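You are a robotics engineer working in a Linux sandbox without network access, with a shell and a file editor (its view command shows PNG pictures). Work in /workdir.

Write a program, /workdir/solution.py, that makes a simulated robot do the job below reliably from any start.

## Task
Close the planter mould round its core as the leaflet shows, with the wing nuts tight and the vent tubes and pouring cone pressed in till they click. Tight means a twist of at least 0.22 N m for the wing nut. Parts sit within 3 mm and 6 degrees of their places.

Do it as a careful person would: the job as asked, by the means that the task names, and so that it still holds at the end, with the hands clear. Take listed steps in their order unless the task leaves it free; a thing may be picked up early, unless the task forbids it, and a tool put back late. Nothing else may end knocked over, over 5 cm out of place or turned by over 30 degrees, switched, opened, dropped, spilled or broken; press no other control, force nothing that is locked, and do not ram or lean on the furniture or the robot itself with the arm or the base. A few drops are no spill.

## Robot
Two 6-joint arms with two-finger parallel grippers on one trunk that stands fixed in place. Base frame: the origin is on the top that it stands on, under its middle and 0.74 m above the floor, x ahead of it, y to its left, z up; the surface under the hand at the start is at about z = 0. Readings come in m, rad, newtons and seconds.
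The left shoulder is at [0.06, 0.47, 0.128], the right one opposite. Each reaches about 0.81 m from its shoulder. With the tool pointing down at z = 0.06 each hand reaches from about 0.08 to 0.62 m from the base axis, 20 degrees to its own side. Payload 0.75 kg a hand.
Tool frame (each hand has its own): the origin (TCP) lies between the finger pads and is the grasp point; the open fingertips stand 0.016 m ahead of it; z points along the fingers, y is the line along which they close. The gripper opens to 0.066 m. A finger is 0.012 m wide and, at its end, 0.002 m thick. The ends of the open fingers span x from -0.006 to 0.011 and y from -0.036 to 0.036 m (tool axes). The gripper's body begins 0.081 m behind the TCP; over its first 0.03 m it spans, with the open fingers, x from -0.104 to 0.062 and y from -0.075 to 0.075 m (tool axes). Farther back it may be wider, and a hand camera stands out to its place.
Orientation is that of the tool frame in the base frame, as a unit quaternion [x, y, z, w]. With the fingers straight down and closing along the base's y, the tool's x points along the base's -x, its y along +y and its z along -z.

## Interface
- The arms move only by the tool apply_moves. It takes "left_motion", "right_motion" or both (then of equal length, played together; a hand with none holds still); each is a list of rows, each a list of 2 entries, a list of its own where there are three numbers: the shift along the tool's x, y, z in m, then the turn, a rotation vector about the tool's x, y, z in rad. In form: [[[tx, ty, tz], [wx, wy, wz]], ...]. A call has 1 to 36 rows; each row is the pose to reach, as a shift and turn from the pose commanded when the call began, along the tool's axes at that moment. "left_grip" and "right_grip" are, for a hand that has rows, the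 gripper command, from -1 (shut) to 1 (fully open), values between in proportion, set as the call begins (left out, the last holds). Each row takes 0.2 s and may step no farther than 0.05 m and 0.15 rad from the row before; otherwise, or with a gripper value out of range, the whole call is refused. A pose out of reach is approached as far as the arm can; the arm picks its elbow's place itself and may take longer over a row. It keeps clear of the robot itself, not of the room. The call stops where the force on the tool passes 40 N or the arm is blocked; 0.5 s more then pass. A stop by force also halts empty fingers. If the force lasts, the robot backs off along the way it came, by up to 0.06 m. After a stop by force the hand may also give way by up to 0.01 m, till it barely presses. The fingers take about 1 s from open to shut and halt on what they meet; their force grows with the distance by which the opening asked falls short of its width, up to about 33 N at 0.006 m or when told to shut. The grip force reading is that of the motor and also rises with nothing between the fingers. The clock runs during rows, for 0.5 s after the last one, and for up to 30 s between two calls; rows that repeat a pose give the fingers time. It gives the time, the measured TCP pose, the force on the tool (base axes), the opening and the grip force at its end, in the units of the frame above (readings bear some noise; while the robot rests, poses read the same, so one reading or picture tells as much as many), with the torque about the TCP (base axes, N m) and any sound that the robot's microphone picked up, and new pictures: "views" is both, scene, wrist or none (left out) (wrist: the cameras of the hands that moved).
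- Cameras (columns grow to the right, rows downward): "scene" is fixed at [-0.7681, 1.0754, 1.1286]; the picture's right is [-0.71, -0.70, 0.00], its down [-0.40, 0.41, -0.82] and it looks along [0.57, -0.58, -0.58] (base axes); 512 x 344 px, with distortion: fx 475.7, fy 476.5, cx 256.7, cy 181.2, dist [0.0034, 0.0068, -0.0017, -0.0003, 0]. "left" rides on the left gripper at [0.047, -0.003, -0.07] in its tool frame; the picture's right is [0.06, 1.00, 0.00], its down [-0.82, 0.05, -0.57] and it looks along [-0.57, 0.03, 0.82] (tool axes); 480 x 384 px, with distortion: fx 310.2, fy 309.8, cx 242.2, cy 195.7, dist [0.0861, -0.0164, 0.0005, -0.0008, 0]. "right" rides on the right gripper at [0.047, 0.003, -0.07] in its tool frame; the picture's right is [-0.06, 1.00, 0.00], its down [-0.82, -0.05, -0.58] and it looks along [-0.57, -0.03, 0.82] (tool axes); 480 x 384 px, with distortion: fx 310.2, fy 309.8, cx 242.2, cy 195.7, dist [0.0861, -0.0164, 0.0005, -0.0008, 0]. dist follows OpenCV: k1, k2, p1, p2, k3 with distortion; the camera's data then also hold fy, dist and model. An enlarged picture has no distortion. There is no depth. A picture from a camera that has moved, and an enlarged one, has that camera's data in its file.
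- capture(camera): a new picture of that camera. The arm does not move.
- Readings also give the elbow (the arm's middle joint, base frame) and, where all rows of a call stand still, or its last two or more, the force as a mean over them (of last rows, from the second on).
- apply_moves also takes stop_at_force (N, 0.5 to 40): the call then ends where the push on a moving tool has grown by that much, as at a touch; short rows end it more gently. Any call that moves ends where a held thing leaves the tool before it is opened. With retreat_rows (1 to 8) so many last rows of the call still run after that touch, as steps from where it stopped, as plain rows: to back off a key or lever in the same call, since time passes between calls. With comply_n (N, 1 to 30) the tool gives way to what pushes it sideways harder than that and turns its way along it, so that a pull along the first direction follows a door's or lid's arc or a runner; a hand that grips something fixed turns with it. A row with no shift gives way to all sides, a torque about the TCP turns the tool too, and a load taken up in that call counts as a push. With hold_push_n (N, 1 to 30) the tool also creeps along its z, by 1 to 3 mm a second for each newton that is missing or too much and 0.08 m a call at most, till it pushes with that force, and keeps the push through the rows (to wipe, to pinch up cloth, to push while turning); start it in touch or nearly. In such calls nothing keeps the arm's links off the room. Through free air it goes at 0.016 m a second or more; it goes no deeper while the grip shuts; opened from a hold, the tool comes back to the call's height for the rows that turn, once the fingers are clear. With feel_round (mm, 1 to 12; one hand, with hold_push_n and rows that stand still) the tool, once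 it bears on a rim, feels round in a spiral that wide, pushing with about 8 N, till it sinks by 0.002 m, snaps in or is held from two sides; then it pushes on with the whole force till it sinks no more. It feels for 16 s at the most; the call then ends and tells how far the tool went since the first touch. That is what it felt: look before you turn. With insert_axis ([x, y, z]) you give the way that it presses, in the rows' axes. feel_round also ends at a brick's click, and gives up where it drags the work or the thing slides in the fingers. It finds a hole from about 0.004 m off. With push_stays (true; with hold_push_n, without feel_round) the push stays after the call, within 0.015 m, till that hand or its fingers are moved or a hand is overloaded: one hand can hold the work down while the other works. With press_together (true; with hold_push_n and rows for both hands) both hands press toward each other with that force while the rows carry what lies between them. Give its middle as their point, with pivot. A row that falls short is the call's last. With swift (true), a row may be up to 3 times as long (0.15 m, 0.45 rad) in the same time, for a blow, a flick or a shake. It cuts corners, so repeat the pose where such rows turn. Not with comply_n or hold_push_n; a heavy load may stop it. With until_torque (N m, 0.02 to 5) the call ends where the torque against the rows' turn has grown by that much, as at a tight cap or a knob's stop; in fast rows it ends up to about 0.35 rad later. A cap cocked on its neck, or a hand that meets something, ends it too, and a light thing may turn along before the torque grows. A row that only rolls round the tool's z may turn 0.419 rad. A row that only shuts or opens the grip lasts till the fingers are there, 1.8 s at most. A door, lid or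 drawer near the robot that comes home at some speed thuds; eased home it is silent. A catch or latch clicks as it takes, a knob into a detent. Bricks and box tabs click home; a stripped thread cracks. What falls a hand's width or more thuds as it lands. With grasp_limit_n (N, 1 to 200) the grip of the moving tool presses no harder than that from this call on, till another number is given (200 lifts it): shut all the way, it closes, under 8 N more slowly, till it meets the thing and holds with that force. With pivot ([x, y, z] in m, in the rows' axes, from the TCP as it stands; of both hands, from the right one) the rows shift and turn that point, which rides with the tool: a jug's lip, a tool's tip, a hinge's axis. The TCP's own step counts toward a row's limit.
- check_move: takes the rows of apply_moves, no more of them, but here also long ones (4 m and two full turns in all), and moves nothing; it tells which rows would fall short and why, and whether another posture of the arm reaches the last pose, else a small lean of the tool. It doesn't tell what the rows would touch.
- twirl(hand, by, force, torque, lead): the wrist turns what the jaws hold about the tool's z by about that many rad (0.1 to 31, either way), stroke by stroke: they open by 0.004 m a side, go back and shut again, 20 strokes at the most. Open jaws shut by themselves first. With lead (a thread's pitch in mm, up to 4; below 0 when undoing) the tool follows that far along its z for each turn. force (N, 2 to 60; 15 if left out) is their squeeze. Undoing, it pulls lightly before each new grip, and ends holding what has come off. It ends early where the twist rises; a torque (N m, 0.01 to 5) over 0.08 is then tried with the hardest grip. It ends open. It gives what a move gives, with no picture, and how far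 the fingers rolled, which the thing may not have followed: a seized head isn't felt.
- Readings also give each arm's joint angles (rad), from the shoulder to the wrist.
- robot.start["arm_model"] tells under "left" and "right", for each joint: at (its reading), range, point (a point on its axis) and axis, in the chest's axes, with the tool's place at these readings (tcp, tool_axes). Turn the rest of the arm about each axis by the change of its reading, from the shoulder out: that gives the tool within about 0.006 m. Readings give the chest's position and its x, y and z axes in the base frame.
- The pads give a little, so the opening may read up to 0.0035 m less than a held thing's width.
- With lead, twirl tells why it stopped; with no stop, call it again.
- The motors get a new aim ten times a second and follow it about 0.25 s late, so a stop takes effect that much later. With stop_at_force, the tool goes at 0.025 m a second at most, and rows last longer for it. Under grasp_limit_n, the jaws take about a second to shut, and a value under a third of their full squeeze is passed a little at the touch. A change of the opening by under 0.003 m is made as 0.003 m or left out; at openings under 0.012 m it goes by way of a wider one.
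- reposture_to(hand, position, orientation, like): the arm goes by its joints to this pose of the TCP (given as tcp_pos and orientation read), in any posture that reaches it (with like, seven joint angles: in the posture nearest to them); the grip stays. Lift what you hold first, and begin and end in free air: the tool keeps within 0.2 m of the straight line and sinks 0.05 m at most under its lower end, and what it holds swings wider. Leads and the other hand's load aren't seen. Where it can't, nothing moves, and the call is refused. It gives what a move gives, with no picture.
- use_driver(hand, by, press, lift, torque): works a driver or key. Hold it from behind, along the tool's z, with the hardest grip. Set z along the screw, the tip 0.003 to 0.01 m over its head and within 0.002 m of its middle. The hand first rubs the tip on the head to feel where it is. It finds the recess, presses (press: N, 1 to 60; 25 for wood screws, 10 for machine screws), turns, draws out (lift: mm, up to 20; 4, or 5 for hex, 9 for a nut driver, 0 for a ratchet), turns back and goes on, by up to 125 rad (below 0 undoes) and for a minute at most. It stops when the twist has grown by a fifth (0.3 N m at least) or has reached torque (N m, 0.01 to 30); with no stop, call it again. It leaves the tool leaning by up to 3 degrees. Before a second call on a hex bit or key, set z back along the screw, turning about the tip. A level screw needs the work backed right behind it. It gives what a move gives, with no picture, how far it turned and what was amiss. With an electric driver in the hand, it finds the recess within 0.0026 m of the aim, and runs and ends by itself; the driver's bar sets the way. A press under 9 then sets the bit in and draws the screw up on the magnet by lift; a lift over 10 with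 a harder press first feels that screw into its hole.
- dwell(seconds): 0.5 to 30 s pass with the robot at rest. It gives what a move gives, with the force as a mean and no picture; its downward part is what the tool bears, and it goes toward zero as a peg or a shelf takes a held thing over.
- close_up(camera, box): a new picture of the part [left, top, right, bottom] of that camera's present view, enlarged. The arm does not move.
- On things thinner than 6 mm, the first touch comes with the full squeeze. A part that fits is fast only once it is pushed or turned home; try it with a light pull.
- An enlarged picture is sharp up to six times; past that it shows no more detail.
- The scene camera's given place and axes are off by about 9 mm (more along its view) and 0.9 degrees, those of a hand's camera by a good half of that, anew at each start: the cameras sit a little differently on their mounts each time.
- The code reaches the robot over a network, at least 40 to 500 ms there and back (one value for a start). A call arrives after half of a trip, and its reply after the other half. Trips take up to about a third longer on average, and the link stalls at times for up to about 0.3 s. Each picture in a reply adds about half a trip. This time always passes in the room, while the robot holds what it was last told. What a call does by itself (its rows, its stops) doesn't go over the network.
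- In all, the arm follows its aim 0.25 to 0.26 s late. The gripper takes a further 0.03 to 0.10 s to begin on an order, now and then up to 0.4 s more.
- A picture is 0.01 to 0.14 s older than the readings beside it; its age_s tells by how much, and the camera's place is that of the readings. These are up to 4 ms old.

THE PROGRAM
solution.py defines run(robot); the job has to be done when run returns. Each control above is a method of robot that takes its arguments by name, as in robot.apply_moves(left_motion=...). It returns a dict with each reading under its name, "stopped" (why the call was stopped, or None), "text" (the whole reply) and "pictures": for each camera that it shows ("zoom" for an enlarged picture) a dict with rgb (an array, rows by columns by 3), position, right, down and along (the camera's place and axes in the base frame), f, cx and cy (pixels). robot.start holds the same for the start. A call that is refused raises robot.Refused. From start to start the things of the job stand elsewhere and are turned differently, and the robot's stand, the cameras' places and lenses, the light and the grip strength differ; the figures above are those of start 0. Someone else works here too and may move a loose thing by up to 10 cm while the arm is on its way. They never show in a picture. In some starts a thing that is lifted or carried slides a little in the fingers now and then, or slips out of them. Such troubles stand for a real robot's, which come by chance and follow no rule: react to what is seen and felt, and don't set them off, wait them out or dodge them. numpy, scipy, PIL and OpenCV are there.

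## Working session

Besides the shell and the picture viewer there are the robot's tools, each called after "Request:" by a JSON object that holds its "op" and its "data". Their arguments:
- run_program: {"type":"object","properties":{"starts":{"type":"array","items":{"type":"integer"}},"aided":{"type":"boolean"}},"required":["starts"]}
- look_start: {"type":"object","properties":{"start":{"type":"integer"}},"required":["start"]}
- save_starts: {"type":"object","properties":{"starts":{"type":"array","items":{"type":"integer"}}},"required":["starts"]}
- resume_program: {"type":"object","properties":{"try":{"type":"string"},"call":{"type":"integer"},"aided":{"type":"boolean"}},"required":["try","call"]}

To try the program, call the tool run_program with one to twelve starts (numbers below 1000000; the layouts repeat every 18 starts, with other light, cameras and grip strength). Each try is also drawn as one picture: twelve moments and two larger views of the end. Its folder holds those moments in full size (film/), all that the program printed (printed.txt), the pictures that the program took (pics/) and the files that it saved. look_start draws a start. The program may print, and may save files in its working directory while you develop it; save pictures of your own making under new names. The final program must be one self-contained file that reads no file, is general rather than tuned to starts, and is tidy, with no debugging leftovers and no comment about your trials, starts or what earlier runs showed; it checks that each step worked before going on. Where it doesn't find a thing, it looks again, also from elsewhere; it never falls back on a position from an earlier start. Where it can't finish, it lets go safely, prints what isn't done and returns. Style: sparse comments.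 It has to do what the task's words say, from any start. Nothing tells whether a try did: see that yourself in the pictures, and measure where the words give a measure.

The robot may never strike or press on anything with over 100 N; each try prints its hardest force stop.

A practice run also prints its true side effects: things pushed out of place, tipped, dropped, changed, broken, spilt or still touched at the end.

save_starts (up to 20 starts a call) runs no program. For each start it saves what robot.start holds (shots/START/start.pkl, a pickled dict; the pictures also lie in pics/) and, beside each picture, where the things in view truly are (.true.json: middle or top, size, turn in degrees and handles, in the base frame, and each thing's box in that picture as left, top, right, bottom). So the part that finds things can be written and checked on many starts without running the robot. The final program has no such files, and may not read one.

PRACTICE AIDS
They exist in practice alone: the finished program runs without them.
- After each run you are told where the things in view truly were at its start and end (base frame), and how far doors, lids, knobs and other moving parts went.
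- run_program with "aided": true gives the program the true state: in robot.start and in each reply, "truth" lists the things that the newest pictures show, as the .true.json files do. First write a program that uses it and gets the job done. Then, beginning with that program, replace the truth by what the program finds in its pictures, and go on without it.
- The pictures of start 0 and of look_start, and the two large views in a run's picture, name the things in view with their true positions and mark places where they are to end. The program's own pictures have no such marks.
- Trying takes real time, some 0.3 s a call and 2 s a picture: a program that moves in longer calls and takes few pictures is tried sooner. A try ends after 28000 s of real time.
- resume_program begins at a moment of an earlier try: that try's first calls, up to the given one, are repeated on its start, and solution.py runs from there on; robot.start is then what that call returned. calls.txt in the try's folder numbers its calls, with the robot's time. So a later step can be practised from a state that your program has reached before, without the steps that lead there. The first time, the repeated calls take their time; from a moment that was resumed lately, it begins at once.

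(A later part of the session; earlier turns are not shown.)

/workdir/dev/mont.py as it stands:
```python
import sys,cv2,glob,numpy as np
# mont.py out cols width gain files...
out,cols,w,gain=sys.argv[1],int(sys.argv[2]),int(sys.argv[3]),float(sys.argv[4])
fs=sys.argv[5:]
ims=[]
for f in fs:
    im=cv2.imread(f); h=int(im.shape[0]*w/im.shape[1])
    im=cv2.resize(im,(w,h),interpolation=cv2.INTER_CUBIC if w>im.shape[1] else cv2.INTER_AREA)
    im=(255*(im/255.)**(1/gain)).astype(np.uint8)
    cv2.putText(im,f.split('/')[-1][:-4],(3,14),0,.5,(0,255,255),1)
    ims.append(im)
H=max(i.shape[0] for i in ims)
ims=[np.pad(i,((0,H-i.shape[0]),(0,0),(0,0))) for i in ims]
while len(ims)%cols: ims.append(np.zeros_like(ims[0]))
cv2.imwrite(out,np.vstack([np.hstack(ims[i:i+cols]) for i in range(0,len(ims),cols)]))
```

```bash
cd /workdir; cat dev/lab.py dev/sum.sh dev/full.py dev/build.py; cat src/e_fit.py
```

```text
"""dev harness: checkpoints, logging, truth seeds"""
from eng import *
import copyreg, time, traceback, os
KINDS={k.name:k for k in list(globals().values()) if isinstance(k,Kind)}
def _kind(n): return KINDS[n]
copyreg.pickle(Kind,lambda k:(_kind,(k.name,)))
def _view(u8,d):
    v=View.__new__(View); v.__dict__.update(d); v.rgb=u8.astype(np.float32); return v
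copyreg.pickle(View,lambda v:(_view,(v.rgb.astype(np.float16),{k:x for k,x in v.__dict__.items() if k!='rgb'})))
def say(*a):
    with open('o.txt','a') as f: print(' '.join(' '.join(str(x).split()) if isinstance(x,np.ndarray) else str(x) for x in a),file=f)
def U(T): return np.round(untwist(T)*np.repeat([1e3,1/DEG],3),1)+0.0
import eng; eng.U=U
class Rob:
    def __init__(s,robot,n=0,start=None):
        s.r=robot; s.n=n; s.Refused=robot.Refused; s.start=start or robot.start; s.log=[]; s.truth={}; s.truths=[]; s.time=0; s.wall=0
    def __getattr__(s,name):
        if name.startswith('__'): raise AttributeError(name)
        def f(**k):
            t=time.time(); out=getattr(s.r,name)(**k); s.n+=1; s.wall+=time.time()-t
            s.time=out.get('time_s',s.time)
            if 'truth' in out:
                s.truth=out['truth']
                if name=='close_up': s.truths.append(s.truth)
            s.log.append((s.n,name,k,dict({a:b for a,b in out.items() if a!='pictures' and (a!='truth' or name=='close_up')},cams={c:{a:b for a,b in p.items() if a!='rgb'} for c,p in out.get('pictures',{}).items()})))
            known=('time_s','left_','right_','chest ')
            extra=[l for l in out['text'].split('\n') if l and not l.startswith(known) and 'of its own' not in l and 'joints allow' not in l and not l.startswith('truth')]
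            if extra or out['stopped']: name=='capture' or say('   [%d %s]'%(s.n,name),out['stopped'] or '',' | '.join(extra)[:400])
            return out
        return f
    def __reduce__(s): return (dict,(dict(n=s.n,start=s.start),))
def checkpoint(job,name):
    os.makedirs('/workdir/ck',exist_ok=True)
    pickle.dump(job,open('/workdir/ck/%s.pkl'%name,'wb'))
    say('== checkpoint',name,os.path.basename(os.getcwd()),'call',job.robot.n,'t=%.0f'%job.robot.time)
def restore(robot,name):
    job=pickle.load(open('/workdir/ck/%s.pkl'%name,'rb'))
    job.robot=Rob(robot,**job.robot)
    for a in job.arms: a.robot=job.robot
    return job
def snap(job,tag,shots,*fits):
    ims=[draw(s.view,[e for f in fits for e in f.edges if e.view is s.view]) for s in shots]
    cv2.imwrite('d_%04d_%s.jpg'%(job.robot.n,tag.replace(' ','')),np.hstack(ims))
def rel(a,b,c): O=frame(c); return U(inv(a@O)@b@O)
def note(self,what,*a):
    sp=lambda f:'%.2f/%d'%(f.support,f.seen)
    if what=='cal': pass
    elif what=='first': say('  first',a[0].name,'%.2f %.2f'%(a[1].vote,a[1].quality),U(a[1].pose))
    elif what=='calibrated': say('  misfit %.1f %.1f'%(np.median(a[0].misfit),a[0].misfit.max()),U(self.plate.pose))
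    elif what=='found':
        if a[1]: say('  found',a[0].name,'|'.join('%.2f (%.2f,%.2f)'%(f.support,*f.centre[:2]) for f in a[1][:a[0].count+1]))
    elif what=='stock': cv2.imwrite('top.png',top(self,a[0]))
    elif what=='step':
        n=sum(t.done for t in self.things); say('== step',n,a[0].name,'call',self.robot.n,'t=%.0f'%self.robot.time); pickle.dump(self,open('ck_%d.pkl'%n if not os.path.exists('ck_%d.pkl'%n) else 'ck_%d_%d.pkl'%(n,self.robot.n),'wb'))
    elif what=='mould':
        fit,shot=a; say('  mould',sp(fit),U(inv(self.plate.pose)@fit.pose)); snap(self,'m',[shot],fit,*[f for f in getattr(note,'held',[]) if f.edges[0].view is shot.view])
    elif what=='held':
        arm,firm,slid,shot=a; t=shot.tool(); say('  held',sp(firm),U(inv(t)@firm.pose@inv(arm.grasp)),sp(slid),U(inv(t)@slid.pose@inv(arm.grasp))); note.held=[slid if slid.support>firm.support+.1 else firm]
    elif what=='examine':
        thing,fits,shot,plate=a; ref=plate@thing.seat if thing.seat is not None else thing.pose
        say('  examine',*[x for f in fits for x in (sp(f),rel(ref,f.pose,thing.kind.centre*[1,1,0]))]); snap(self,'x',[shot],fits[0])
    elif what=='locate':
        thing,fits,best,shot=a; say('  locate',[sp(f) for f in fits],U(inv(frame(thing.centre()))@best.pose@inv(thing.pose)@frame(thing.centre()))); snap(self,'l',[shot],best)
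    elif what=='go':
        if a[2]<0.008: say('  go',a[0],np.round(a[1],2),'gap %.0f'%(a[2]*1e3),a[3])
    else: say(' ',what,*a)
def top(job,shots):
    G=np.mgrid[.72:-.08:-.001,.66:-.66:-.001].transpose(1,2,0); P=np.dstack([G,np.full(G.shape[:2],.01)]); best=np.full(G.shape[:2],9.); im=np.zeros(G.shape[:2]+(3,),np.float32)
    for sh in shots:
        uv=sh.pixels(P).astype(np.float32); free=cv2.remap(np.float32(1-silhouette(sh,[])),uv,None,cv2.INTER_NEAREST)
        d=np.where(free>0,norm(P[...,:2]-sh.camera()[:2,3],axis=2),9); m=d<best; best[m]=d[m]; im[m]=cv2.remap(sh.view.rgb,uv,None,cv2.INTER_LINEAR)[m]
    im=(np.clip(im*1.4,0,1)*255).astype(np.uint8)[:,:,::-1].copy()
    for t in job.things:
        for p in t.points()[t.points()[:,2]<.02][::2]: cv2.circle(im,(int((.66-p[1])*1e3),int((.72-p[0])*1e3)),1,(0,255,0),-1)
    return im
def resume(robot,path):
    job=pickle.load(open('/workdir/runs/'+path,'rb')); job.robot=Rob(robot,**job.robot)
    for a in job.arms: a.robot=job.robot
    return job
Hands.note=note
def truth_pose(t):
    x,y,z=t['centre']; yaw=t['yaw']*DEG; n=t['name']
    if n=='mould plate': return PLATE,flat(x,y,yaw)
    if n=='mould core': return CORE,flat(x,y,0)
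    if n=='mould quarter': return QUARTER,flat(x,y,yaw)@shift(-.061)
    if n=='flange clip': return CLIP,flat(x,y,yaw,.005)
    if n=='mould lid': return LID,flat(x,y,yaw)
    if n=='wing nut': return NUT,flat(x,y,yaw,.009)@turn(x=np.pi/2)@shift(z=-.0115)
    if n=='vent tube': return TUBE,flat(x,y,yaw+np.pi/2,.0065)@turn(x=np.pi/2)@shift(z=-.0245)
    if n=='pouring cone': return CONE,flat(x,y,0)
def watchdog(cpu=2500,wall=4500):
    import threading
    t0=time.time(); c0=time.process_time()
    def watch():
        while True:
            threading.Event().wait(5)
            if time.process_time()-c0>cpu or time.time()-t0>wall: say('WATCHDOG'); os._exit(1)
    threading.Thread(target=watch,daemon=True).start()
def guarded(f):
    def run(robot):
        box=[]; t=time.time(); watchdog(); pickle.dump(robot.start,open('start.pkl','wb'))
        try: f(robot,box)
        except Exception: say(traceback.format_exc())
        if box:
            r=box[0].robot; pickle.dump(r.log,open('log.pkl','wb'))
            say('calls',r.n,'sim %.0f'%r.time,'wall %.0f'%(time.time()-t),'in calls %.0f'%r.wall,'cpu %.0f'%time.process_time())
    return run

def truths(job,name):
    return [(t['centre'],t['yaw'],t['tilt']) for t in job.robot.truth if name in t['name']]

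import json
class Replay:
    """gives back a run's replies in order, whatever is asked"""
    class Refused(Exception): pass
    def __init__(s,folder):
        s.folder=folder; s.log=pickle.load(open(folder+'/log.pkl','rb')); s.start=pickle.load(open(folder+'/start.pkl','rb')); s.k=0
        s.files=sorted((f for f in glob.glob(folder+'/pics/*.png') if '/000_' not in f),key=lambda f:int(os.path.basename(f).split('_')[0]))
    def __getattr__(s,name):
        def f(**k):
            n,nm,args,out=s.log[s.k]; s.k+=1; assert nm==name,(n,nm,name)
            out=dict(out,pictures={})
            for cam in out['cams']: out['pictures'][cam]=dict(out['cams'][cam],rgb=cv2.imread(s.files.pop(0))[:,:,::-1].copy())
            return out
        return f
def all_truths(lists):
    out={}
    for L in lists:
        for t in L: out[t['name'],round(t['centre'][0],2),round(t['centre'][1],2)]=t
    return list(out.values())
class Run:
    """offline access to a run's pictures"""
    def __init__(s,name,ck=None):
        s.folder='/workdir/runs/'+name.strip('/'); s.log=pickle.load(open(s.folder+'/log.pkl','rb'))
        s.by={n:(nm,a,o) for n,nm,a,o in s.log}
        fs=sorted((f for f in glob.glob(s.folder+'/pics/*.png') if '/000_' not in f),key=lambda f:int(os.path.basename(f).split('_')[0]))
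        s.pics=dict(zip([n for n,nm,a,o in s.log for c in o['cams']],fs))
        s.load(ck)
    def load(s,ck=None):
        s.job=pickle.load(open(s.folder+'/ck_%d.pkl'%ck if ck is not None else sorted(glob.glob(s.folder+'/ck_*.pkl'))[0],'rb')); return s.job
    def shot(s,n):
        nm,a,o=s.by[n]; arm=[x for x in s.job.arms if x.side==a['camera']][0]
        for k in range(n,0,-1):
            if k in s.by and arm.side+'_tcp_pos' in s.by[k][2]: arm.read(s.by[k][2]); break
        return Shot(arm,dict(o['cams']['zoom'],rgb=cv2.imread(s.pics[n])[:,:,::-1].copy()))
    def truth(s,n,name=''):
        return [t for t in s.by[n][2].get('truth',[]) if name in t['name']]
class Abort(BaseException): pass
_note=note
def capped(self,what,*a):
    _note(self,what,*a)
    if what=='TROUBLE':
        capped.n+=1; say('    truth',[(t['name'][-7:],t['centre'],t['tilt']) for t in self.robot.truth if t['tilt'] not in (0,90)][:4])
        if capped.n>capped.most or self.robot.time>capped.time: raise RuntimeError('dev cap')
capped.n=0; capped.most=9; capped.time=2500
Hands.note=capped
#!/bin/bash
# sum.sh RUN : short account of a batch
for d in /workdir/runs/$1_*; do echo "#### $(basename $d)"; grep -E "^==|TROUBLE|GAVE|^LEFT|^calls|Trace|Error|left the tool|thud|crack|out of reach|trouble" $d/o.txt | awk '/^==/{printf "%s%s:%s ", (nl?"":""), $3, substr($NF,3); nl=1; next} {if(nl)print ""; nl=0; print substr($0,1,110)}' | uniq -c | sed 's/^ *1 //'; done
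import sys; sys.path.insert(0,'/workdir/dev')
from lab import *
@guarded
def run(robot,box):
    job=Job(Rob(robot)); box.append(job)
    try:
        job.get_ready(); job.build()
    except Trouble as t: say('GAVE UP',t)
    job.finish(); say('LEFT',[(k.name,job.undone(k)) for k in SEATS if job.undone(k)])
"""concatenates src/*.py into solution.py, without the dev notes"""
import glob, re, ast, sys
HEAD='''"""Closes the planter mould: core, quarters, clips, lid, wing nuts, vent tubes and pouring cone, in that order.

The wrist cameras find the parts by fitting their shapes to the pictures. Each part is seen in the fingers together
with its place before it goes in, and is looked at again after it has been let go.
"""
'''
parts=[open(f).read().strip('\n') for f in sorted(glob.glob('/workdir/src/[a-y]_*.py'))]
text=HEAD+'\n\n\n'.join(parts)+'\n'
tree=ast.parse(text); lines=text.split('\n'); drop=set()
def is_note(n): return isinstance(n,ast.Expr) and isinstance(n.value,ast.Call) and isinstance(n.value.func,ast.Attribute) and n.value.func.attr=='note'
for n in ast.walk(tree):
    if isinstance(n,ast.FunctionDef) and n.name=='note': drop|=set(range(n.lineno-2,n.end_lineno))
    for field in ('body','orelse'):
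        b=getattr(n,field,None)
        if isinstance(b,list) and b:
            if all(is_note(x) for x in b): print('WARNING only notes in block at',b[0].lineno,lines[b[0].lineno-1])
            for x in b:
                if is_note(x): drop|=set(range(x.lineno-1,x.end_lineno))
text='\n'.join(l for k,l in enumerate(lines) if k not in drop)
compile(text,'solution.py','exec')
assert 'note' not in text and not re.search(r'\bU\(',text)
out=sys.argv[1] if len(sys.argv)>1 else '/workdir/solution.py'
open(out,'w').write(text)
print(out,len(text.split('\n')),'lines; longest',max(map(len,text.split('\n'))))
# ---------------------------------------------------------------- fitting models to pictures

class Shot:
    """A picture of a wrist camera with the joint readings it was taken at, or of the scene camera."""

    def __init__(self, arm, pic):
        self.arm, self.view = arm, View(pic, arm.gain if arm else table_gain(pic["rgb"]))
        self.given = camera_frame(pic)
        if arm:
            self.gap, self.read = arm.gap, arm.ik(self.given @ inv(arm.nominal))

    def fingers(self):
        return [(fingers(self.gap), inv(self.arm.mount))] if self.arm else []

    def tool(self):
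        return self.arm.fk(self.read + self.arm.offset)

    def camera(self):
        return self.tool() @ self.arm.mount if self.arm else self.given

    def pixels(self, P):
        return self.view.project(apply(inv(self.camera()), P))


class Fit:
    """The pose near a guess at which a mesh's edges lie on the pictures' edges.

    The guess is good to `spread` (shift in mm, turn in degrees) in the frame `axes`;
    `error` is how far off an edge may be at first; `around` lists what, besides the fingers, can hide the mesh.
    """

    def __init__(self, mesh, guess, shots, axes, spread, error, around=(), count=220):
        cameras = [inv(shot.camera()) for shot in shots]
        scale = [shot.view.f / norm(apply(C @ guess, mesh.V.mean(0))) for shot, C in zip(shots, cameras)]
        others = [[] if around is None else shot.fingers() + [(m, C @ T) for m, T in around]
                  for shot, C in zip(shots, cameras)]
        weight = 1 / (np.array(spread) * np.repeat([MM, DEG], 3))
        pose = guess
        for _ in range(6):
            sigmas = [max(1.3, error * s) for s in scale]
            self.edges = [Edges(shot.view, mesh, C @ pose, Stage([(mesh, C @ pose)] + hiding), 2.5 * sigma + 1, count)
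                          for shot, C, hiding, sigma in zip(shots, cameras, others, sigmas)]
            for share in (1, 0.85, 0.7, 0.6):
                terms = [e.equations(C @ pose, max(1.3, share * sigma))
                         for e, C, sigma in zip(self.edges, cameras, sigmas)]
                self.information, g = (sum(t) for t in zip(*terms))
                J = weight[:, None] * adjoint(inv(axes) @ pose)
                r = weight * untwist(inv(axes) @ pose @ inv(guess) @ axes)
                pose = pose @ twist(np.linalg.solve(self.information + J.T @ J, g - J.T @ r))
            if max(sigmas) < 2.5:
                break
            error *= 0.42
        self.pose, self.seen = pose, sum(e.weight.sum() for e in self.edges)
        self.quality = sum(e.sure @ e.weight for e in self.edges) / (self.seen + 3)
        self.support = sum(e.strength @ e.weight for e in self.edges) / (self.seen + 3)


def root(information, shift_floor, turn_floor):
    """Whitening matrix for a fit's error, with a floor under its precision."""
    covariance = inv(information + 1e-3 * np.eye(6)) + np.diag(np.repeat([shift_floor, turn_floor], 3) ** 2)
    return np.linalg.cholesky(inv(covariance)).T


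class Calibration:
    """Finds the arms' joint offsets and camera mounts from views of the fingers and of things on the table."""

    SPREAD = np.tile(np.r_[[2 * DEG] * 6, 4 * MM, 4 * MM, 8 * MM, [0.6 * DEG] * 3], 2)

    def __init__(self, arms):
        self.arms, self.x, self.sightings = arms, np.zeros(24), {}

    def add(self, shot, thing, fit):
        floor = (0.2 * MM, 0.06 * DEG) if thing else (0.3 * MM, 0.3 * DEG)
        self.sightings[shot, thing] = inv(fit.pose) @ shot.camera(), root(fit.information, *floor)

    def add_fingers(self, shots, errors):
        for error in errors:
            for shot in shots:
                tool = shot.tool()
                self.add(shot, None, Fit(fingers(shot.gap), tool, [shot], tool, (6, 6, 12, 1, 1, 1), error, None, 120))
            self.solve()

    def residuals(self, x, origins):
        for arm, own in zip(self.arms, x[:24].reshape(2, 12)):
            arm.offset, arm.mount = own[:6], arm.nominal @ twist(own[6:])
        for (thing, origin), own in zip(origins.items(), x[24:].reshape(-1, 3)):
            thing.pose = origin @ flat(*own)
        cameras = {shot: inv(shot.camera()) for shot in {shot for shot, _ in self.sightings}}
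        return np.array([W @ untwist(T @ (cameras[shot] @ thing.pose if thing else inv(shot.arm.mount)))
                         for (shot, thing), (T, W) in self.sightings.items()])

    def solve(self):
        before = [arm.offset.copy() for arm in self.arms]
        origins = {t: flat(*t.pose[:2, 3], heading(t.pose[:, 0])) for _, t in self.sightings if t}
        x = np.r_[self.x, np.zeros(3 * len(origins))]
        spread = np.r_[self.SPREAD, [0.1, 0.1, 0.5] * len(origins)]
        for _ in range(4):
            r = self.residuals(x, origins)
            J = np.stack([self.residuals(x + 1e-6 * e, origins) - r for e in np.eye(len(x))], -1) * 1e6
            w = 1 / (1 + (r ** 2).sum(1) / (20 + 3 * np.median((r ** 2).sum(1))))
            H = np.einsum("nij,nik,n->jk", J, J, w) + np.diag(spread ** -2)
            x = x - np.linalg.solve(H, np.einsum("nij,ni,n->j", J, r, w) + x / spread ** 2)
        self.x, self.misfit = x[:24], norm(self.residuals(x, origins), axis=1)
        for arm, old in zip(self.arms, before):
            arm.q = arm.q + arm.offset - old
            arm.tool = arm.fk(arm.q)
```

```bash
cd /workdir; bash dev/sum.sh 044; ls runs/044_start25 | grep -v '^d_' | head -50
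```

```text
#### 044_start18
0:122 1:163 2:208 3:256 4:286 5:324 6:388 7:434 8:506 9:545 
  TROUBLE a lid went missing
9:559 10:617 11:768 12:971 13:1130 14:1322 
  TROUBLE a vent tube did not sit right
14:1389 15:1441 16:1532 17:1631 18:1739 
LEFT []
calls 887 sim 1796 wall 2078 in calls 1938 cpu 79
#### 044_start20
   [29 apply_moves]  left hand out of reach, approached as far as the arm can: row 11 (row 11: the arm can't t
0:128 1:177 2:213 3:249 4:291 5:373 6:430 7:490 8:541 9:605 10:635 11:802 12:965 13:1141 14:1321 15:1390 16:1494 17:1605 18:1790 
  TROUBLE the fingers did not get round a pouring cone
18:1807 
LEFT []
calls 892 sim 1859 wall 2137 in calls 2004 cpu 82
#### 044_start24
0:123 
  TROUBLE a core went missing
0:138 1:178 2:210 3:251 4:281 5:314 6:349 7:397 8:434 9:479 10:515 11:673 12:823 13:995 14:1171 15:1246 16:1319 17:1391 18:1475 
LEFT []
calls 811 sim 1537 wall 1821 in calls 1698 cpu 74
#### 044_start25
0:130 1:174 2:210 3:259 4:298 5:336 6:390 7:443 8:506 9:555 10:586 11:729 
  TROUBLE a wing nut went missing
11:791 12:964 13:1123 
  TROUBLE a wing nut lies where it cannot be taken
13:1136 
  TROUBLE a wing nut lies where it cannot be taken
13:1139 
  TROUBLE a wing nut lies where it cannot be taken
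13:1143 
  TROUBLE a wing nut lies where it cannot be taken
13:1147 
  TROUBLE a wing nut lies where it cannot be taken
13:1150 
  TROUBLE a wing nut lies where it cannot be taken
13:1154 
  TROUBLE a wing nut lies where it cannot be taken
13:1158 
  TROUBLE a wing nut lies where it cannot be taken
13:1162 
  TROUBLE a wing nut lies where it cannot be taken
      2 Traceback (most recent call last):
    self.note("TROUBLE", trouble)
    if capped.n>capped.most or self.robot.time>capped.time: raise RuntimeError('dev cap')
RuntimeError: dev cap
calls 552 sim 1165 wall 1366 in calls 1249 cpu 66
#### 044_start28
0:119 1:156 2:187 3:224 4:259 5:295 6:332 7:374 8:405 9:467 10:498 11:651 12:816 13:964 14:1141 15:1214 
   [621 apply_moves] stopped in row 6 (right hand): the held thing left the tool; the commanded pose is now th
  TROUBLE a vent tube went missing
15:1250 
  TROUBLE a vent tube did not sit right
15:1342 16:1365 17:1471 18:1563 
LEFT []
calls 835 sim 1640 wall 1890 in calls 1777 cpu 75
#### 044_start30
0:126 1:169 2:200 3:232 4:268 5:312 6:354 7:400 8:437 9:481 
   [298 apply_moves] stopped in row 5 (right hand): the held thing left the tool; the commanded pose is now th
  TROUBLE a lid went missing
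9:497 10:541 11:707 12:881 13:1068 14:1259 15:1338 16:1419 17:1558 18:1638 
  TROUBLE the mould was not where it had been
18:1696 
LEFT []
calls 858 sim 1728 wall 2046 in calls 1911 cpu 86
#### 044_start31
0:124 1:171 2:200 3:259 4:298 5:354 6:408 7:450 8:491 9:558 10:591 11:739 12:891 13:1039 14:1208 15:1295 16:1370 17:1467 
   [719 apply_moves]  left hand out of reach, approached as far as the arm can: row 1 (row 1: the arm can't ta
18:1560 
LEFT []
calls 755 sim 1631 wall 1979 in calls 1852 cpu 70
#### 044_start32
0:143 1:194 2:233 3:274 4:329 5:382 
  TROUBLE a clip did not sit right
5:442 
  TROUBLE the clip did not go in
1:608 2:612 3:616 4:620 5:631 
  TROUBLE the clip did not go in
1:800 2:805 3:808 4:813 5:824 
  TROUBLE the clip did not go in
1:1022 2:1027 3:1030 4:1035 5:1047 
  TROUBLE the clip did not go in
1:1228 2:1233 3:1236 4:1241 5:1252 
  TROUBLE the clip did not go in
1:1421 2:1426 3:1430 4:1433 5:1444 
  TROUBLE the clip did not go in
1:1634 2:1639 3:1643 4:1646 5:1659 
  TROUBLE the clip did not go in
1:1839 2:1845 3:1849 4:1852 5:1865 
  TROUBLE the clip did not go in
1:2056 2:2061 3:2064 4:2069 5:2081 6:2229 7:2266 8:2335 9:2433 10:2478 11:2651 12:2818 13:2997 14:3229 15:3300 16:3359 
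  TROUBLE the vent tube did not go in
      2 Traceback (most recent call last):
    self.note("TROUBLE", trouble)
    if capped.n>capped.most or self.robot.time>capped.time: raise RuntimeError('dev cap')
RuntimeError: dev cap
calls 1481 sim 3547 wall 4396 in calls 4222 cpu 126
#### 044_start35
0:125 1:174 2:217 3:259 4:295 5:330 6:370 7:404 8:448 9:489 10:533 11:689 12:846 13:1007 14:1187 15:1260 16:1331 17:1396 18:1479 
LEFT []
calls 741 sim 1536 wall 1785 in calls 1655 cpu 77
#### 044_start39
0:126 1:176 2:217 
  TROUBLE the fingers did not get round a quarter
2:231 3:261 4:308 5:394 6:443 7:485 8:533 9:597 10:650 11:814 12:1056 13:1224 14:1460 15:1526 16:1602 17:1687 18:1775 
   [918 apply_moves]  right hand out of reach, approached as far as the arm can: row 1 (row 1: the arm can't t
LEFT []
calls 923 sim 1839 wall 2038 in calls 1894 cpu 89
#### 044_start40
0:147 1:198 2:237 3:270 4:309 5:352 6:448 7:488 8:530 9:598 10:637 11:792 12:968 13:1142 14:1338 15:1406 
  TROUBLE a vent tube went missing
15:1438 16:1535 17:1650 18:1751 
  TROUBLE a pouring cone went missing
18:1762 
  TROUBLE a pouring cone went missing
18:1778 
  TROUBLE a pouring cone went missing
18:1793 
  TROUBLE a pouring cone went missing
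18:1815 
  TROUBLE a pouring cone went missing
18:1874 
  TROUBLE a pouring cone went missing
18:1932 
  TROUBLE a pouring cone went missing
18:1948 
  TROUBLE a pouring cone went missing
GAVE UP a pouring cone went missing
LEFT [('pouring cone', 1)]
calls 894 sim 2010 wall 2139 in calls 1987 cpu 109
#### 044_start45
0:133 
   [78 apply_moves] stopped in row 5 (right hand): the held thing left the tool; the commanded pose is now the
  TROUBLE a core went missing
0:175 1:246 2:289 3:326 4:362 5:399 6:433 7:474 8:510 9:607 10:645 11:807 12:987 13:1141 
   [534 apply_moves] stopped in row 7 (right hand): the held thing left the tool; the commanded pose is now th
  TROUBLE a wing nut went missing
13:1159 14:1345 15:1429 
  TROUBLE the vent tube sits too crookedly in the fingers
      2   trouble in recover the right arm was stopped on its way
GAVE UP the vent tube sits too crookedly in the fingers
   [676 apply_moves]  right hand out of reach, approached as far as the arm can: row 3 (row 3: joint 3, 5 at i
   [678 apply_moves]  right hand out of reach, approached as far as the arm can: row 2 (row 2: joint 3, 5 at i
   [680 apply_moves]  right hand out of reach, approached as far as the arm can: row 2 (row 2: joint 3, 5 at i
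  trouble in recover the right arm was stopped on its way
   [682 apply_moves]  right hand out of reach, approached as far as the arm can: row 2 (row 2: joint 3, 5 at i
   [684 apply_moves]  right hand out of reach, approached as far as the arm can: row 2 (row 2: joint 5 at its 
  trouble in recover the right arm was stopped on its way
   [688 apply_moves]  right hand out of reach, approached as far as the arm can: row 1 (row 1: joint 3, 5 at i
LEFT [('vent tube', 3), ('pouring cone', 1)]
calls 690 sim 1497 wall 1695 in calls 1574 cpu 62
calls.txt
ck_0.pkl
ck_1.pkl
ck_10.pkl
ck_11.pkl
ck_11_402.pkl
ck_12.pkl
ck_13.pkl
ck_13_536.pkl
ck_13_538.pkl
ck_13_540.pkl
ck_13_542.pkl
ck_13_544.pkl
ck_13_546.pkl
ck_13_548.pkl
ck_13_550.pkl
ck_2.pkl
ck_3.pkl
ck_4.pkl
ck_5.pkl
ck_6.pkl
ck_7.pkl
ck_8.pkl
ck_9.pkl
film
film.png
log.pkl
o.txt
pics
printed.txt
solution.py
start.pkl
top.png
```

```bash
cd /workdir; grep -n "" runs/044_start25/o.txt | sed -n '1,30p' | cut -c1-220; echo ...; awk '/== step 13/{f=1} f' runs/044_start25/o.txt | grep -v stroke | cut -c1-230 | head -120
```

```text
1:  first plate 0.95 0.81 [292.6 10.7 0. 0. 0. 87.9]
2:  first leaflet 0.32 0.85 [541.3 -5.4 0.8 0. 0.1 1.8]
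3:  misfit 1.4 2.6 [305.9 20.6 0. 0. 0. 86.8]
4:  leaflet 0.011 [557.5 2.5 3.6 -0.2 -0.2 -0.3] (np.float64(0.84), np.float64(768.0))
5:  found lid 0.60 (0.28,-0.20)
6:  found quarter 0.67 (0.38,0.22)|0.65 (0.27,0.21)|0.59 (0.15,0.21)|0.57 (0.54,0.32)|0.43 (0.34,0.25)
7:  found core 0.78 (0.48,0.02)
8:  misfit 1.7 11.9 [305.9 20.7 0. 0. 0. 86.9]
9:  misfit 1.4 4.2 [305.8 20.6 0. 0. 0. 86.9]
10:  found vent block 0.90 (0.42,-0.28)
11:  found clip block 0.65 (0.34,0.43)
12:  found clip 0.70 (0.26,0.43)|0.67 (0.31,0.43)|0.58 (0.42,0.44)|0.53 (0.37,0.44)
13:  found vent tube 0.82 (0.36,-0.38)|0.79 (0.36,-0.33)|0.76 (0.45,-0.13)|0.70 (0.15,-0.13)
14:  found pouring cone 0.87 (0.54,-0.27)
15:  found wing nut 0.83 (0.07,-0.19)|0.83 (0.14,-0.08)|0.78 (0.30,-0.39)|0.77 (0.21,-0.38)|0.51 (0.60,-0.22)
16:== step 0 core call 66 t=130
17:  plans [1.1] [33]
18:  take core left [0.475 0.019 0.034] 1.0 [ 0.17 -0.2 -0.97] 0.2
19:  locate ['0.76/120', '0.76/120', '0.76/120'] [ 0.2 -0.1 1.4 0. 0. 7. ]
20:  at [ 1. 0.6 -1.6 -0.2 -0.3 0. ]
21:  gap 0.052 32.7
22:  held 0.65/220 [-1.3 0.1 1.2 0.1 0.4 0.1] 0.64/220 [-1.3 0.1 1.3 0.1 0.4 0.2]
23:  mould 0.82/250 [-0.1 -0.5 0. 0. 0.1 0.1]
24:  off [ 2.1 -2.9 -5.7] [-0.2 -0.4 0.4]
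25:  held 0.65/220 [-1.3 0.1 1.2 0.1 0.4 0. ] 0.62/220 [-1.3 0.1 1.2 0. 0.4 0.3]
26:  mould 0.81/250 [-0.4 -0.5 0. 0. 0.1 0.1]
27:  off [ 0.2 -0.8 0.4] [0.3 0.2 0.3]
28:  height [-0.8 -0.1 -0.1] [ 0.9 -2.6 2.5]
29:  gone 16.1 None
30:  height [-0.7 -0.5 4.1] [0.1 0.5 8.2]
...
== step 13 wing nut call 530 t=1123
  plans [] []
  locate ['0.44/70', '0.46/71', '0.66/66'] [ 1.7 1.7 -2.2 33.9 -15.7 21.8]
  plans [] []
  locate ['0.77/89', '0.77/91', '0.46/91'] [-0.5 -0.5 0.2 1. 0.9 -1. ]
  TROUBLE a wing nut lies where it cannot be taken
    truth []
== step 13 wing nut call 536 t=1136
  plans [] []
  locate ['0.68/68', '0.67/68', '0.61/60'] [-0.3 0.3 -0.1 0.6 -1.2 0.5]
  TROUBLE a wing nut lies where it cannot be taken
    truth []
== step 13 wing nut call 538 t=1139
  plans [] []
  locate ['0.75/91', '0.73/89', '0.47/83'] [ 0.2 -0.4 0.1 0.8 0.5 0.1]
  TROUBLE a wing nut lies where it cannot be taken
    truth []
== step 13 wing nut call 540 t=1143
  plans [] []
  locate ['0.72/70', '0.74/70', '0.61/67'] [ 0. 0. 0. 0.8 -1.2 0.2]
  TROUBLE a wing nut lies where it cannot be taken
    truth []
== step 13 wing nut call 542 t=1147
  plans [] []
  locate ['0.72/90', '0.71/87', '0.46/101'] [ 0.4 -0.4 0. 0.9 -0.2 0.6]
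  TROUBLE a wing nut lies where it cannot be taken
    truth []
== step 13 wing nut call 544 t=1150
  plans [] []
  locate ['0.71/68', '0.70/68', '0.55/58'] [-0.7 0.5 -0.1 0.6 -1.1 -0.3]
  TROUBLE a wing nut lies where it cannot be taken
    truth []
== step 13 wing nut call 546 t=1154
  plans [] []
  locate ['0.75/91', '0.74/93', '0.49/94'] [ 0.9 -0.4 0. 1.2 -0.7 0.9]
  TROUBLE a wing nut lies where it cannot be taken
    truth []
== step 13 wing nut call 548 t=1158
  plans [] []
  locate ['0.66/69', '0.69/70', '0.61/60'] [-0.1 0.4 0. 0.8 -1.1 -1.3]
  TROUBLE a wing nut lies where it cannot be taken
    truth []
== step 13 wing nut call 550 t=1162
  plans [] []
  locate ['0.77/90', '0.76/91', '0.53/95'] [ 0.4 -0.2 0. 1. 0.4 0.9]
  TROUBLE a wing nut lies where it cannot be taken
    truth []
Traceback (most recent call last):
  File "/workdir/src/k_build.py", line 336, in build
    self.mount(*step)
    ~~~~~~~~~~^^^^^^^
  File "/workdir/src/k_build.py", line 287, in mount
    arm, seat = self.fetch(kind, [s @ lift for s in self.open_seats(kind)], rise)
                ~~~~~~~~~~^^^^^^^^^^^^^^^^^^^^^^^^^^^^^^^^^^^^^^^^^^^^^^^^^^^^^^^
  File "/workdir/src/j_carry.py", line 239, in fetch
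    self.free_one(kind)
    ~~~~~~~~~~~~~^^^^^^
  File "/workdir/src/j_carry.py", line 228, in free_one
    self.shove(thing)
    ~~~~~~~~~~^^^^^^^
  File "/workdir/src/j_carry.py", line 208, in shove
    raise Trouble("a %s lies where it cannot be taken" % thing.kind.name)
eng.Trouble: a wing nut lies where it cannot be taken

During handling of the above exception, another exception occurred:

Traceback (most recent call last):
  File "/workdir/dev/lab.py", line 102, in run
    try: f(robot,box)
         ~^^^^^^^^^^^
  File "solution.py", line 7, in run
    job.get_ready(); job.build()
                     ~~~~~~~~~^^
  File "/workdir/src/k_build.py", line 338, in build
    self.note("TROUBLE", trouble)
    ~~~~~~~~~^^^^^^^^^^^^^^^^^^^^
  File "/workdir/dev/lab.py", line 154, in capped
    if capped.n>capped.most or self.robot.time>capped.time: raise RuntimeError('dev cap')
                                                            ^^^^^^^^^^^^^^^^^^^^^^^^^^^^^
RuntimeError: dev cap

calls 552 sim 1165 wall 1366 in calls 1249 cpu 66
```

```bash
cd /workdir; awk '/== step 11/{f=1} /== step 12/{f=0} f' runs/044_start25/o.txt | grep -v stroke | cut -c1-230 | head -70; ls runs/044_start25/d_053* runs/044_start25/d_054*; python dev/mont.py tmp/m.jpg 2 700 1.3 runs/044_start25/d_053*_l.jpg
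```

```text
== step 11 wing nut call 374 t=729
  plans [1.4 2. 3.6] [22, 43, 42]
  take wing nut right [ 0.208 -0.383 0.009] -0.0 [-0. -0.87 -0.5 ] 0
  locate ['0.81/120', '0.81/120', '0.81/120', '0.31/120'] [-1.7 0.3 0. 0.6 -1.1 3.6]
  at [-0.5 -0.1 0.4 -0.2 0. 0. ]
  gap 0.0387 33.0
  held 0.66/220 [-1.3 -0.2 -1.1 0.3 0.7 0.1] 0.66/220 [-1.3 -0.2 -1.3 0.3 0.9 0.1]
  mould 0.66/136 [ 0.7 -1.4 -0.1 0.3 0.3 0. ]
  off [ 7.7 -0.3 -5.7] [-0. 1. -1.]
  held 0.63/220 [-1.4 -0.2 -0.9 0.3 0.3 -0.1] 0.65/220 [-1.4 -0.1 -1. 0.7 0.6 0.2]
  mould 0.70/119 [ 0.5 -1.4 0. 0.2 0.3 -0.1]
  off [-0. 0.1 -0.5] [ 0.1 -0.6 -0.2]
  height [1.9 0.7 2.8] [-0.9 5.7 5.2]
   [392 apply_moves] stopped in row 2 (right hand): it sank and bears again, or is held from two sides; the commanded pose is now the measured one the right tool went since the first touch: [0.0071, 0.0007, -0.0064] | stopped in r
  height [ 9.2 1.2 -10.6] [ 0.1 -6. -1.7]
  held 0.31/220 [ 0.2 -0.3 -0.8 0.4 -0.6 -0.6] 0.77/220 [ 6. -0.2 -2.3 0.8 -31.7 -1.2]
  mould 0.68/135 [ 0.3 -0.5 0. 0.3 0.2 -0.1]
  seen in [ 1. -1.4 -6.6]
  gone 10.3 True
  height [9.7 2.1 2. ] [ 0.1 -6. -1.7]
  mould 0.54/252 [-2.2 1.3 0.6 0.5 0.4 -0.3]
  examine 0.16/182 [ 0.3 1.5 -1.6 0.3 -1.3 36.6] 0.09/213 [-0.2 -0.4 9.5 -4. 1.5 1.3] 0.09/220 [ -4. 3.6 5.7 5.5 5.3 -11.8]
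  mould 0.69/136 [-1. 0.7 0.1 0.3 0.2 0.1]
  examine 0.25/142 [ 3.4 2. -5. 3.5 -20.5 -26.4] 0.16/210 [ 0. 0.2 8.7 1.6 -1.9 0. ] 0.25/142 [ 3.4 2. -5. 3.5 -20.5 -26.4]
  TROUBLE a wing nut went missing
    truth []
== step 11 wing nut call 402 t=791
  found wing nut 0.67 (0.29,0.14)
  plans [2. 3.6] [40, 42]
  take wing nut left [ 0.139 -0.08 0.009] 0.0 [-0. -1. -0.] 0.3
  locate ['0.66/120', '0.68/120', '0.69/120'] [-0.6 -0.8 -0.9 -2. -2.2 1.5]
  at [-0.7 0.4 -0.2 0. -0.1 -0.1]
  gap 0.0387 33.3
  held 0.71/220 [ 0.2 0.1 -1.6 -0.1 1.2 0.6] 0.73/220 [ 0.6 0.1 -2.8 0.1 2.5 1. ]
  mould 0.55/231 [-0.5 -0.3 -0.1 -0.1 0.1 0.3]
  off [ 0.2 -2.1 -10.5] [-0.9 0.8 0.5]
  held 0.70/220 [ 0.2 0. -1.7 0. 1.1 0.6] 0.71/220 [ 0.8 0.2 -3. 0.8 2.3 1.2]
  mould 0.55/213 [-0.1 -0.4 -0.5 0. 0.1 0.2]
  off [ 0.7 0.4 -1.1] [ 0.3 -0.1 -0.1]
  height [-1. -0.4 2.2] [-0.6 -0.5 6.5]
   [426 apply_moves]  the left tool went since the first touch: [0.0014, -0.0003, -0.0024]
  height [ 0.1 -0.8 -7.4] [-2.3 5.6 2.1]
  held 0.69/220 [ 0.7 0.1 -1.8 -0.1 1.4 0.5] 0.72/220 [ 1.2 0.1 -2.9 0. 2.6 0.8]
  mould 0.59/210 [-0.3 -0.6 -0.3 -0.1 0. 0.3]
  seen in [-0.3 -0.2 -6.7]
  gone 7.2 True
  height [-0.2 -0.7 -1.4] [-2.3 5.6 2.1]
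  mould 0.49/258 [-1. 0.9 0.6 0.5 0.4 -0.4]
  examine 0.64/220 [-0.9 1.1 9.2 -0.6 -0.1 -0.1] 0.64/220 [-0.9 1.1 9.2 -0.6 -0.1 -0.1] 0.62/220 [-1. 1.1 9.3 -0.6 0.2 -0.2]
   [461 apply_moves] stopped in row 8 (left hand): the torque grew by the amount asked; the commanded pose is now the measured one stopped in row 8 (left hand): the torque grew by the amount asked; the commanded pose is now the me
  twist -0.13 -0.79 [ 2.3 -2.1 0.5] [-3.7 0.2 0.5]
  twist 0.13 -0.75 [-0.4 -0.4 -1.5] [-3.9 -1. 0.4]
  twist 0.17 -0.68 [ 0.5 -0.8 -0.4] [-4. -0.3 0.6]
  twist 0.61 -0.63 [ 0.9 -0.2 -2.2] [-4.5 -0.1 0.5]
  mould 0.60/201 [-0.1 -0.3 0.4 0.2 0.3 -0.2]
  examine 0.65/220 [ -1.3 0.9 1.2 -0.3 -0.5 -44.2] 0.65/220 [ -1.3 0.9 1.2 -0.3 -0.5 -44.2] 0.64/220 [ -1.5 1.2 1.7 -0.2 0.5 -44.5]
runs/044_start25/d_0530_m.jpg
runs/044_start25/d_0530_x.jpg
runs/044_start25/d_0534_l.jpg
runs/044_start25/d_0536_l.jpg
runs/044_start25/d_0538_l.jpg
runs/044_start25/d_0540_l.jpg
runs/044_start25/d_0542_l.jpg
runs/044_start25/d_0544_l.jpg
runs/044_start25/d_0546_l.jpg
runs/044_start25/d_0548_l.jpg
```

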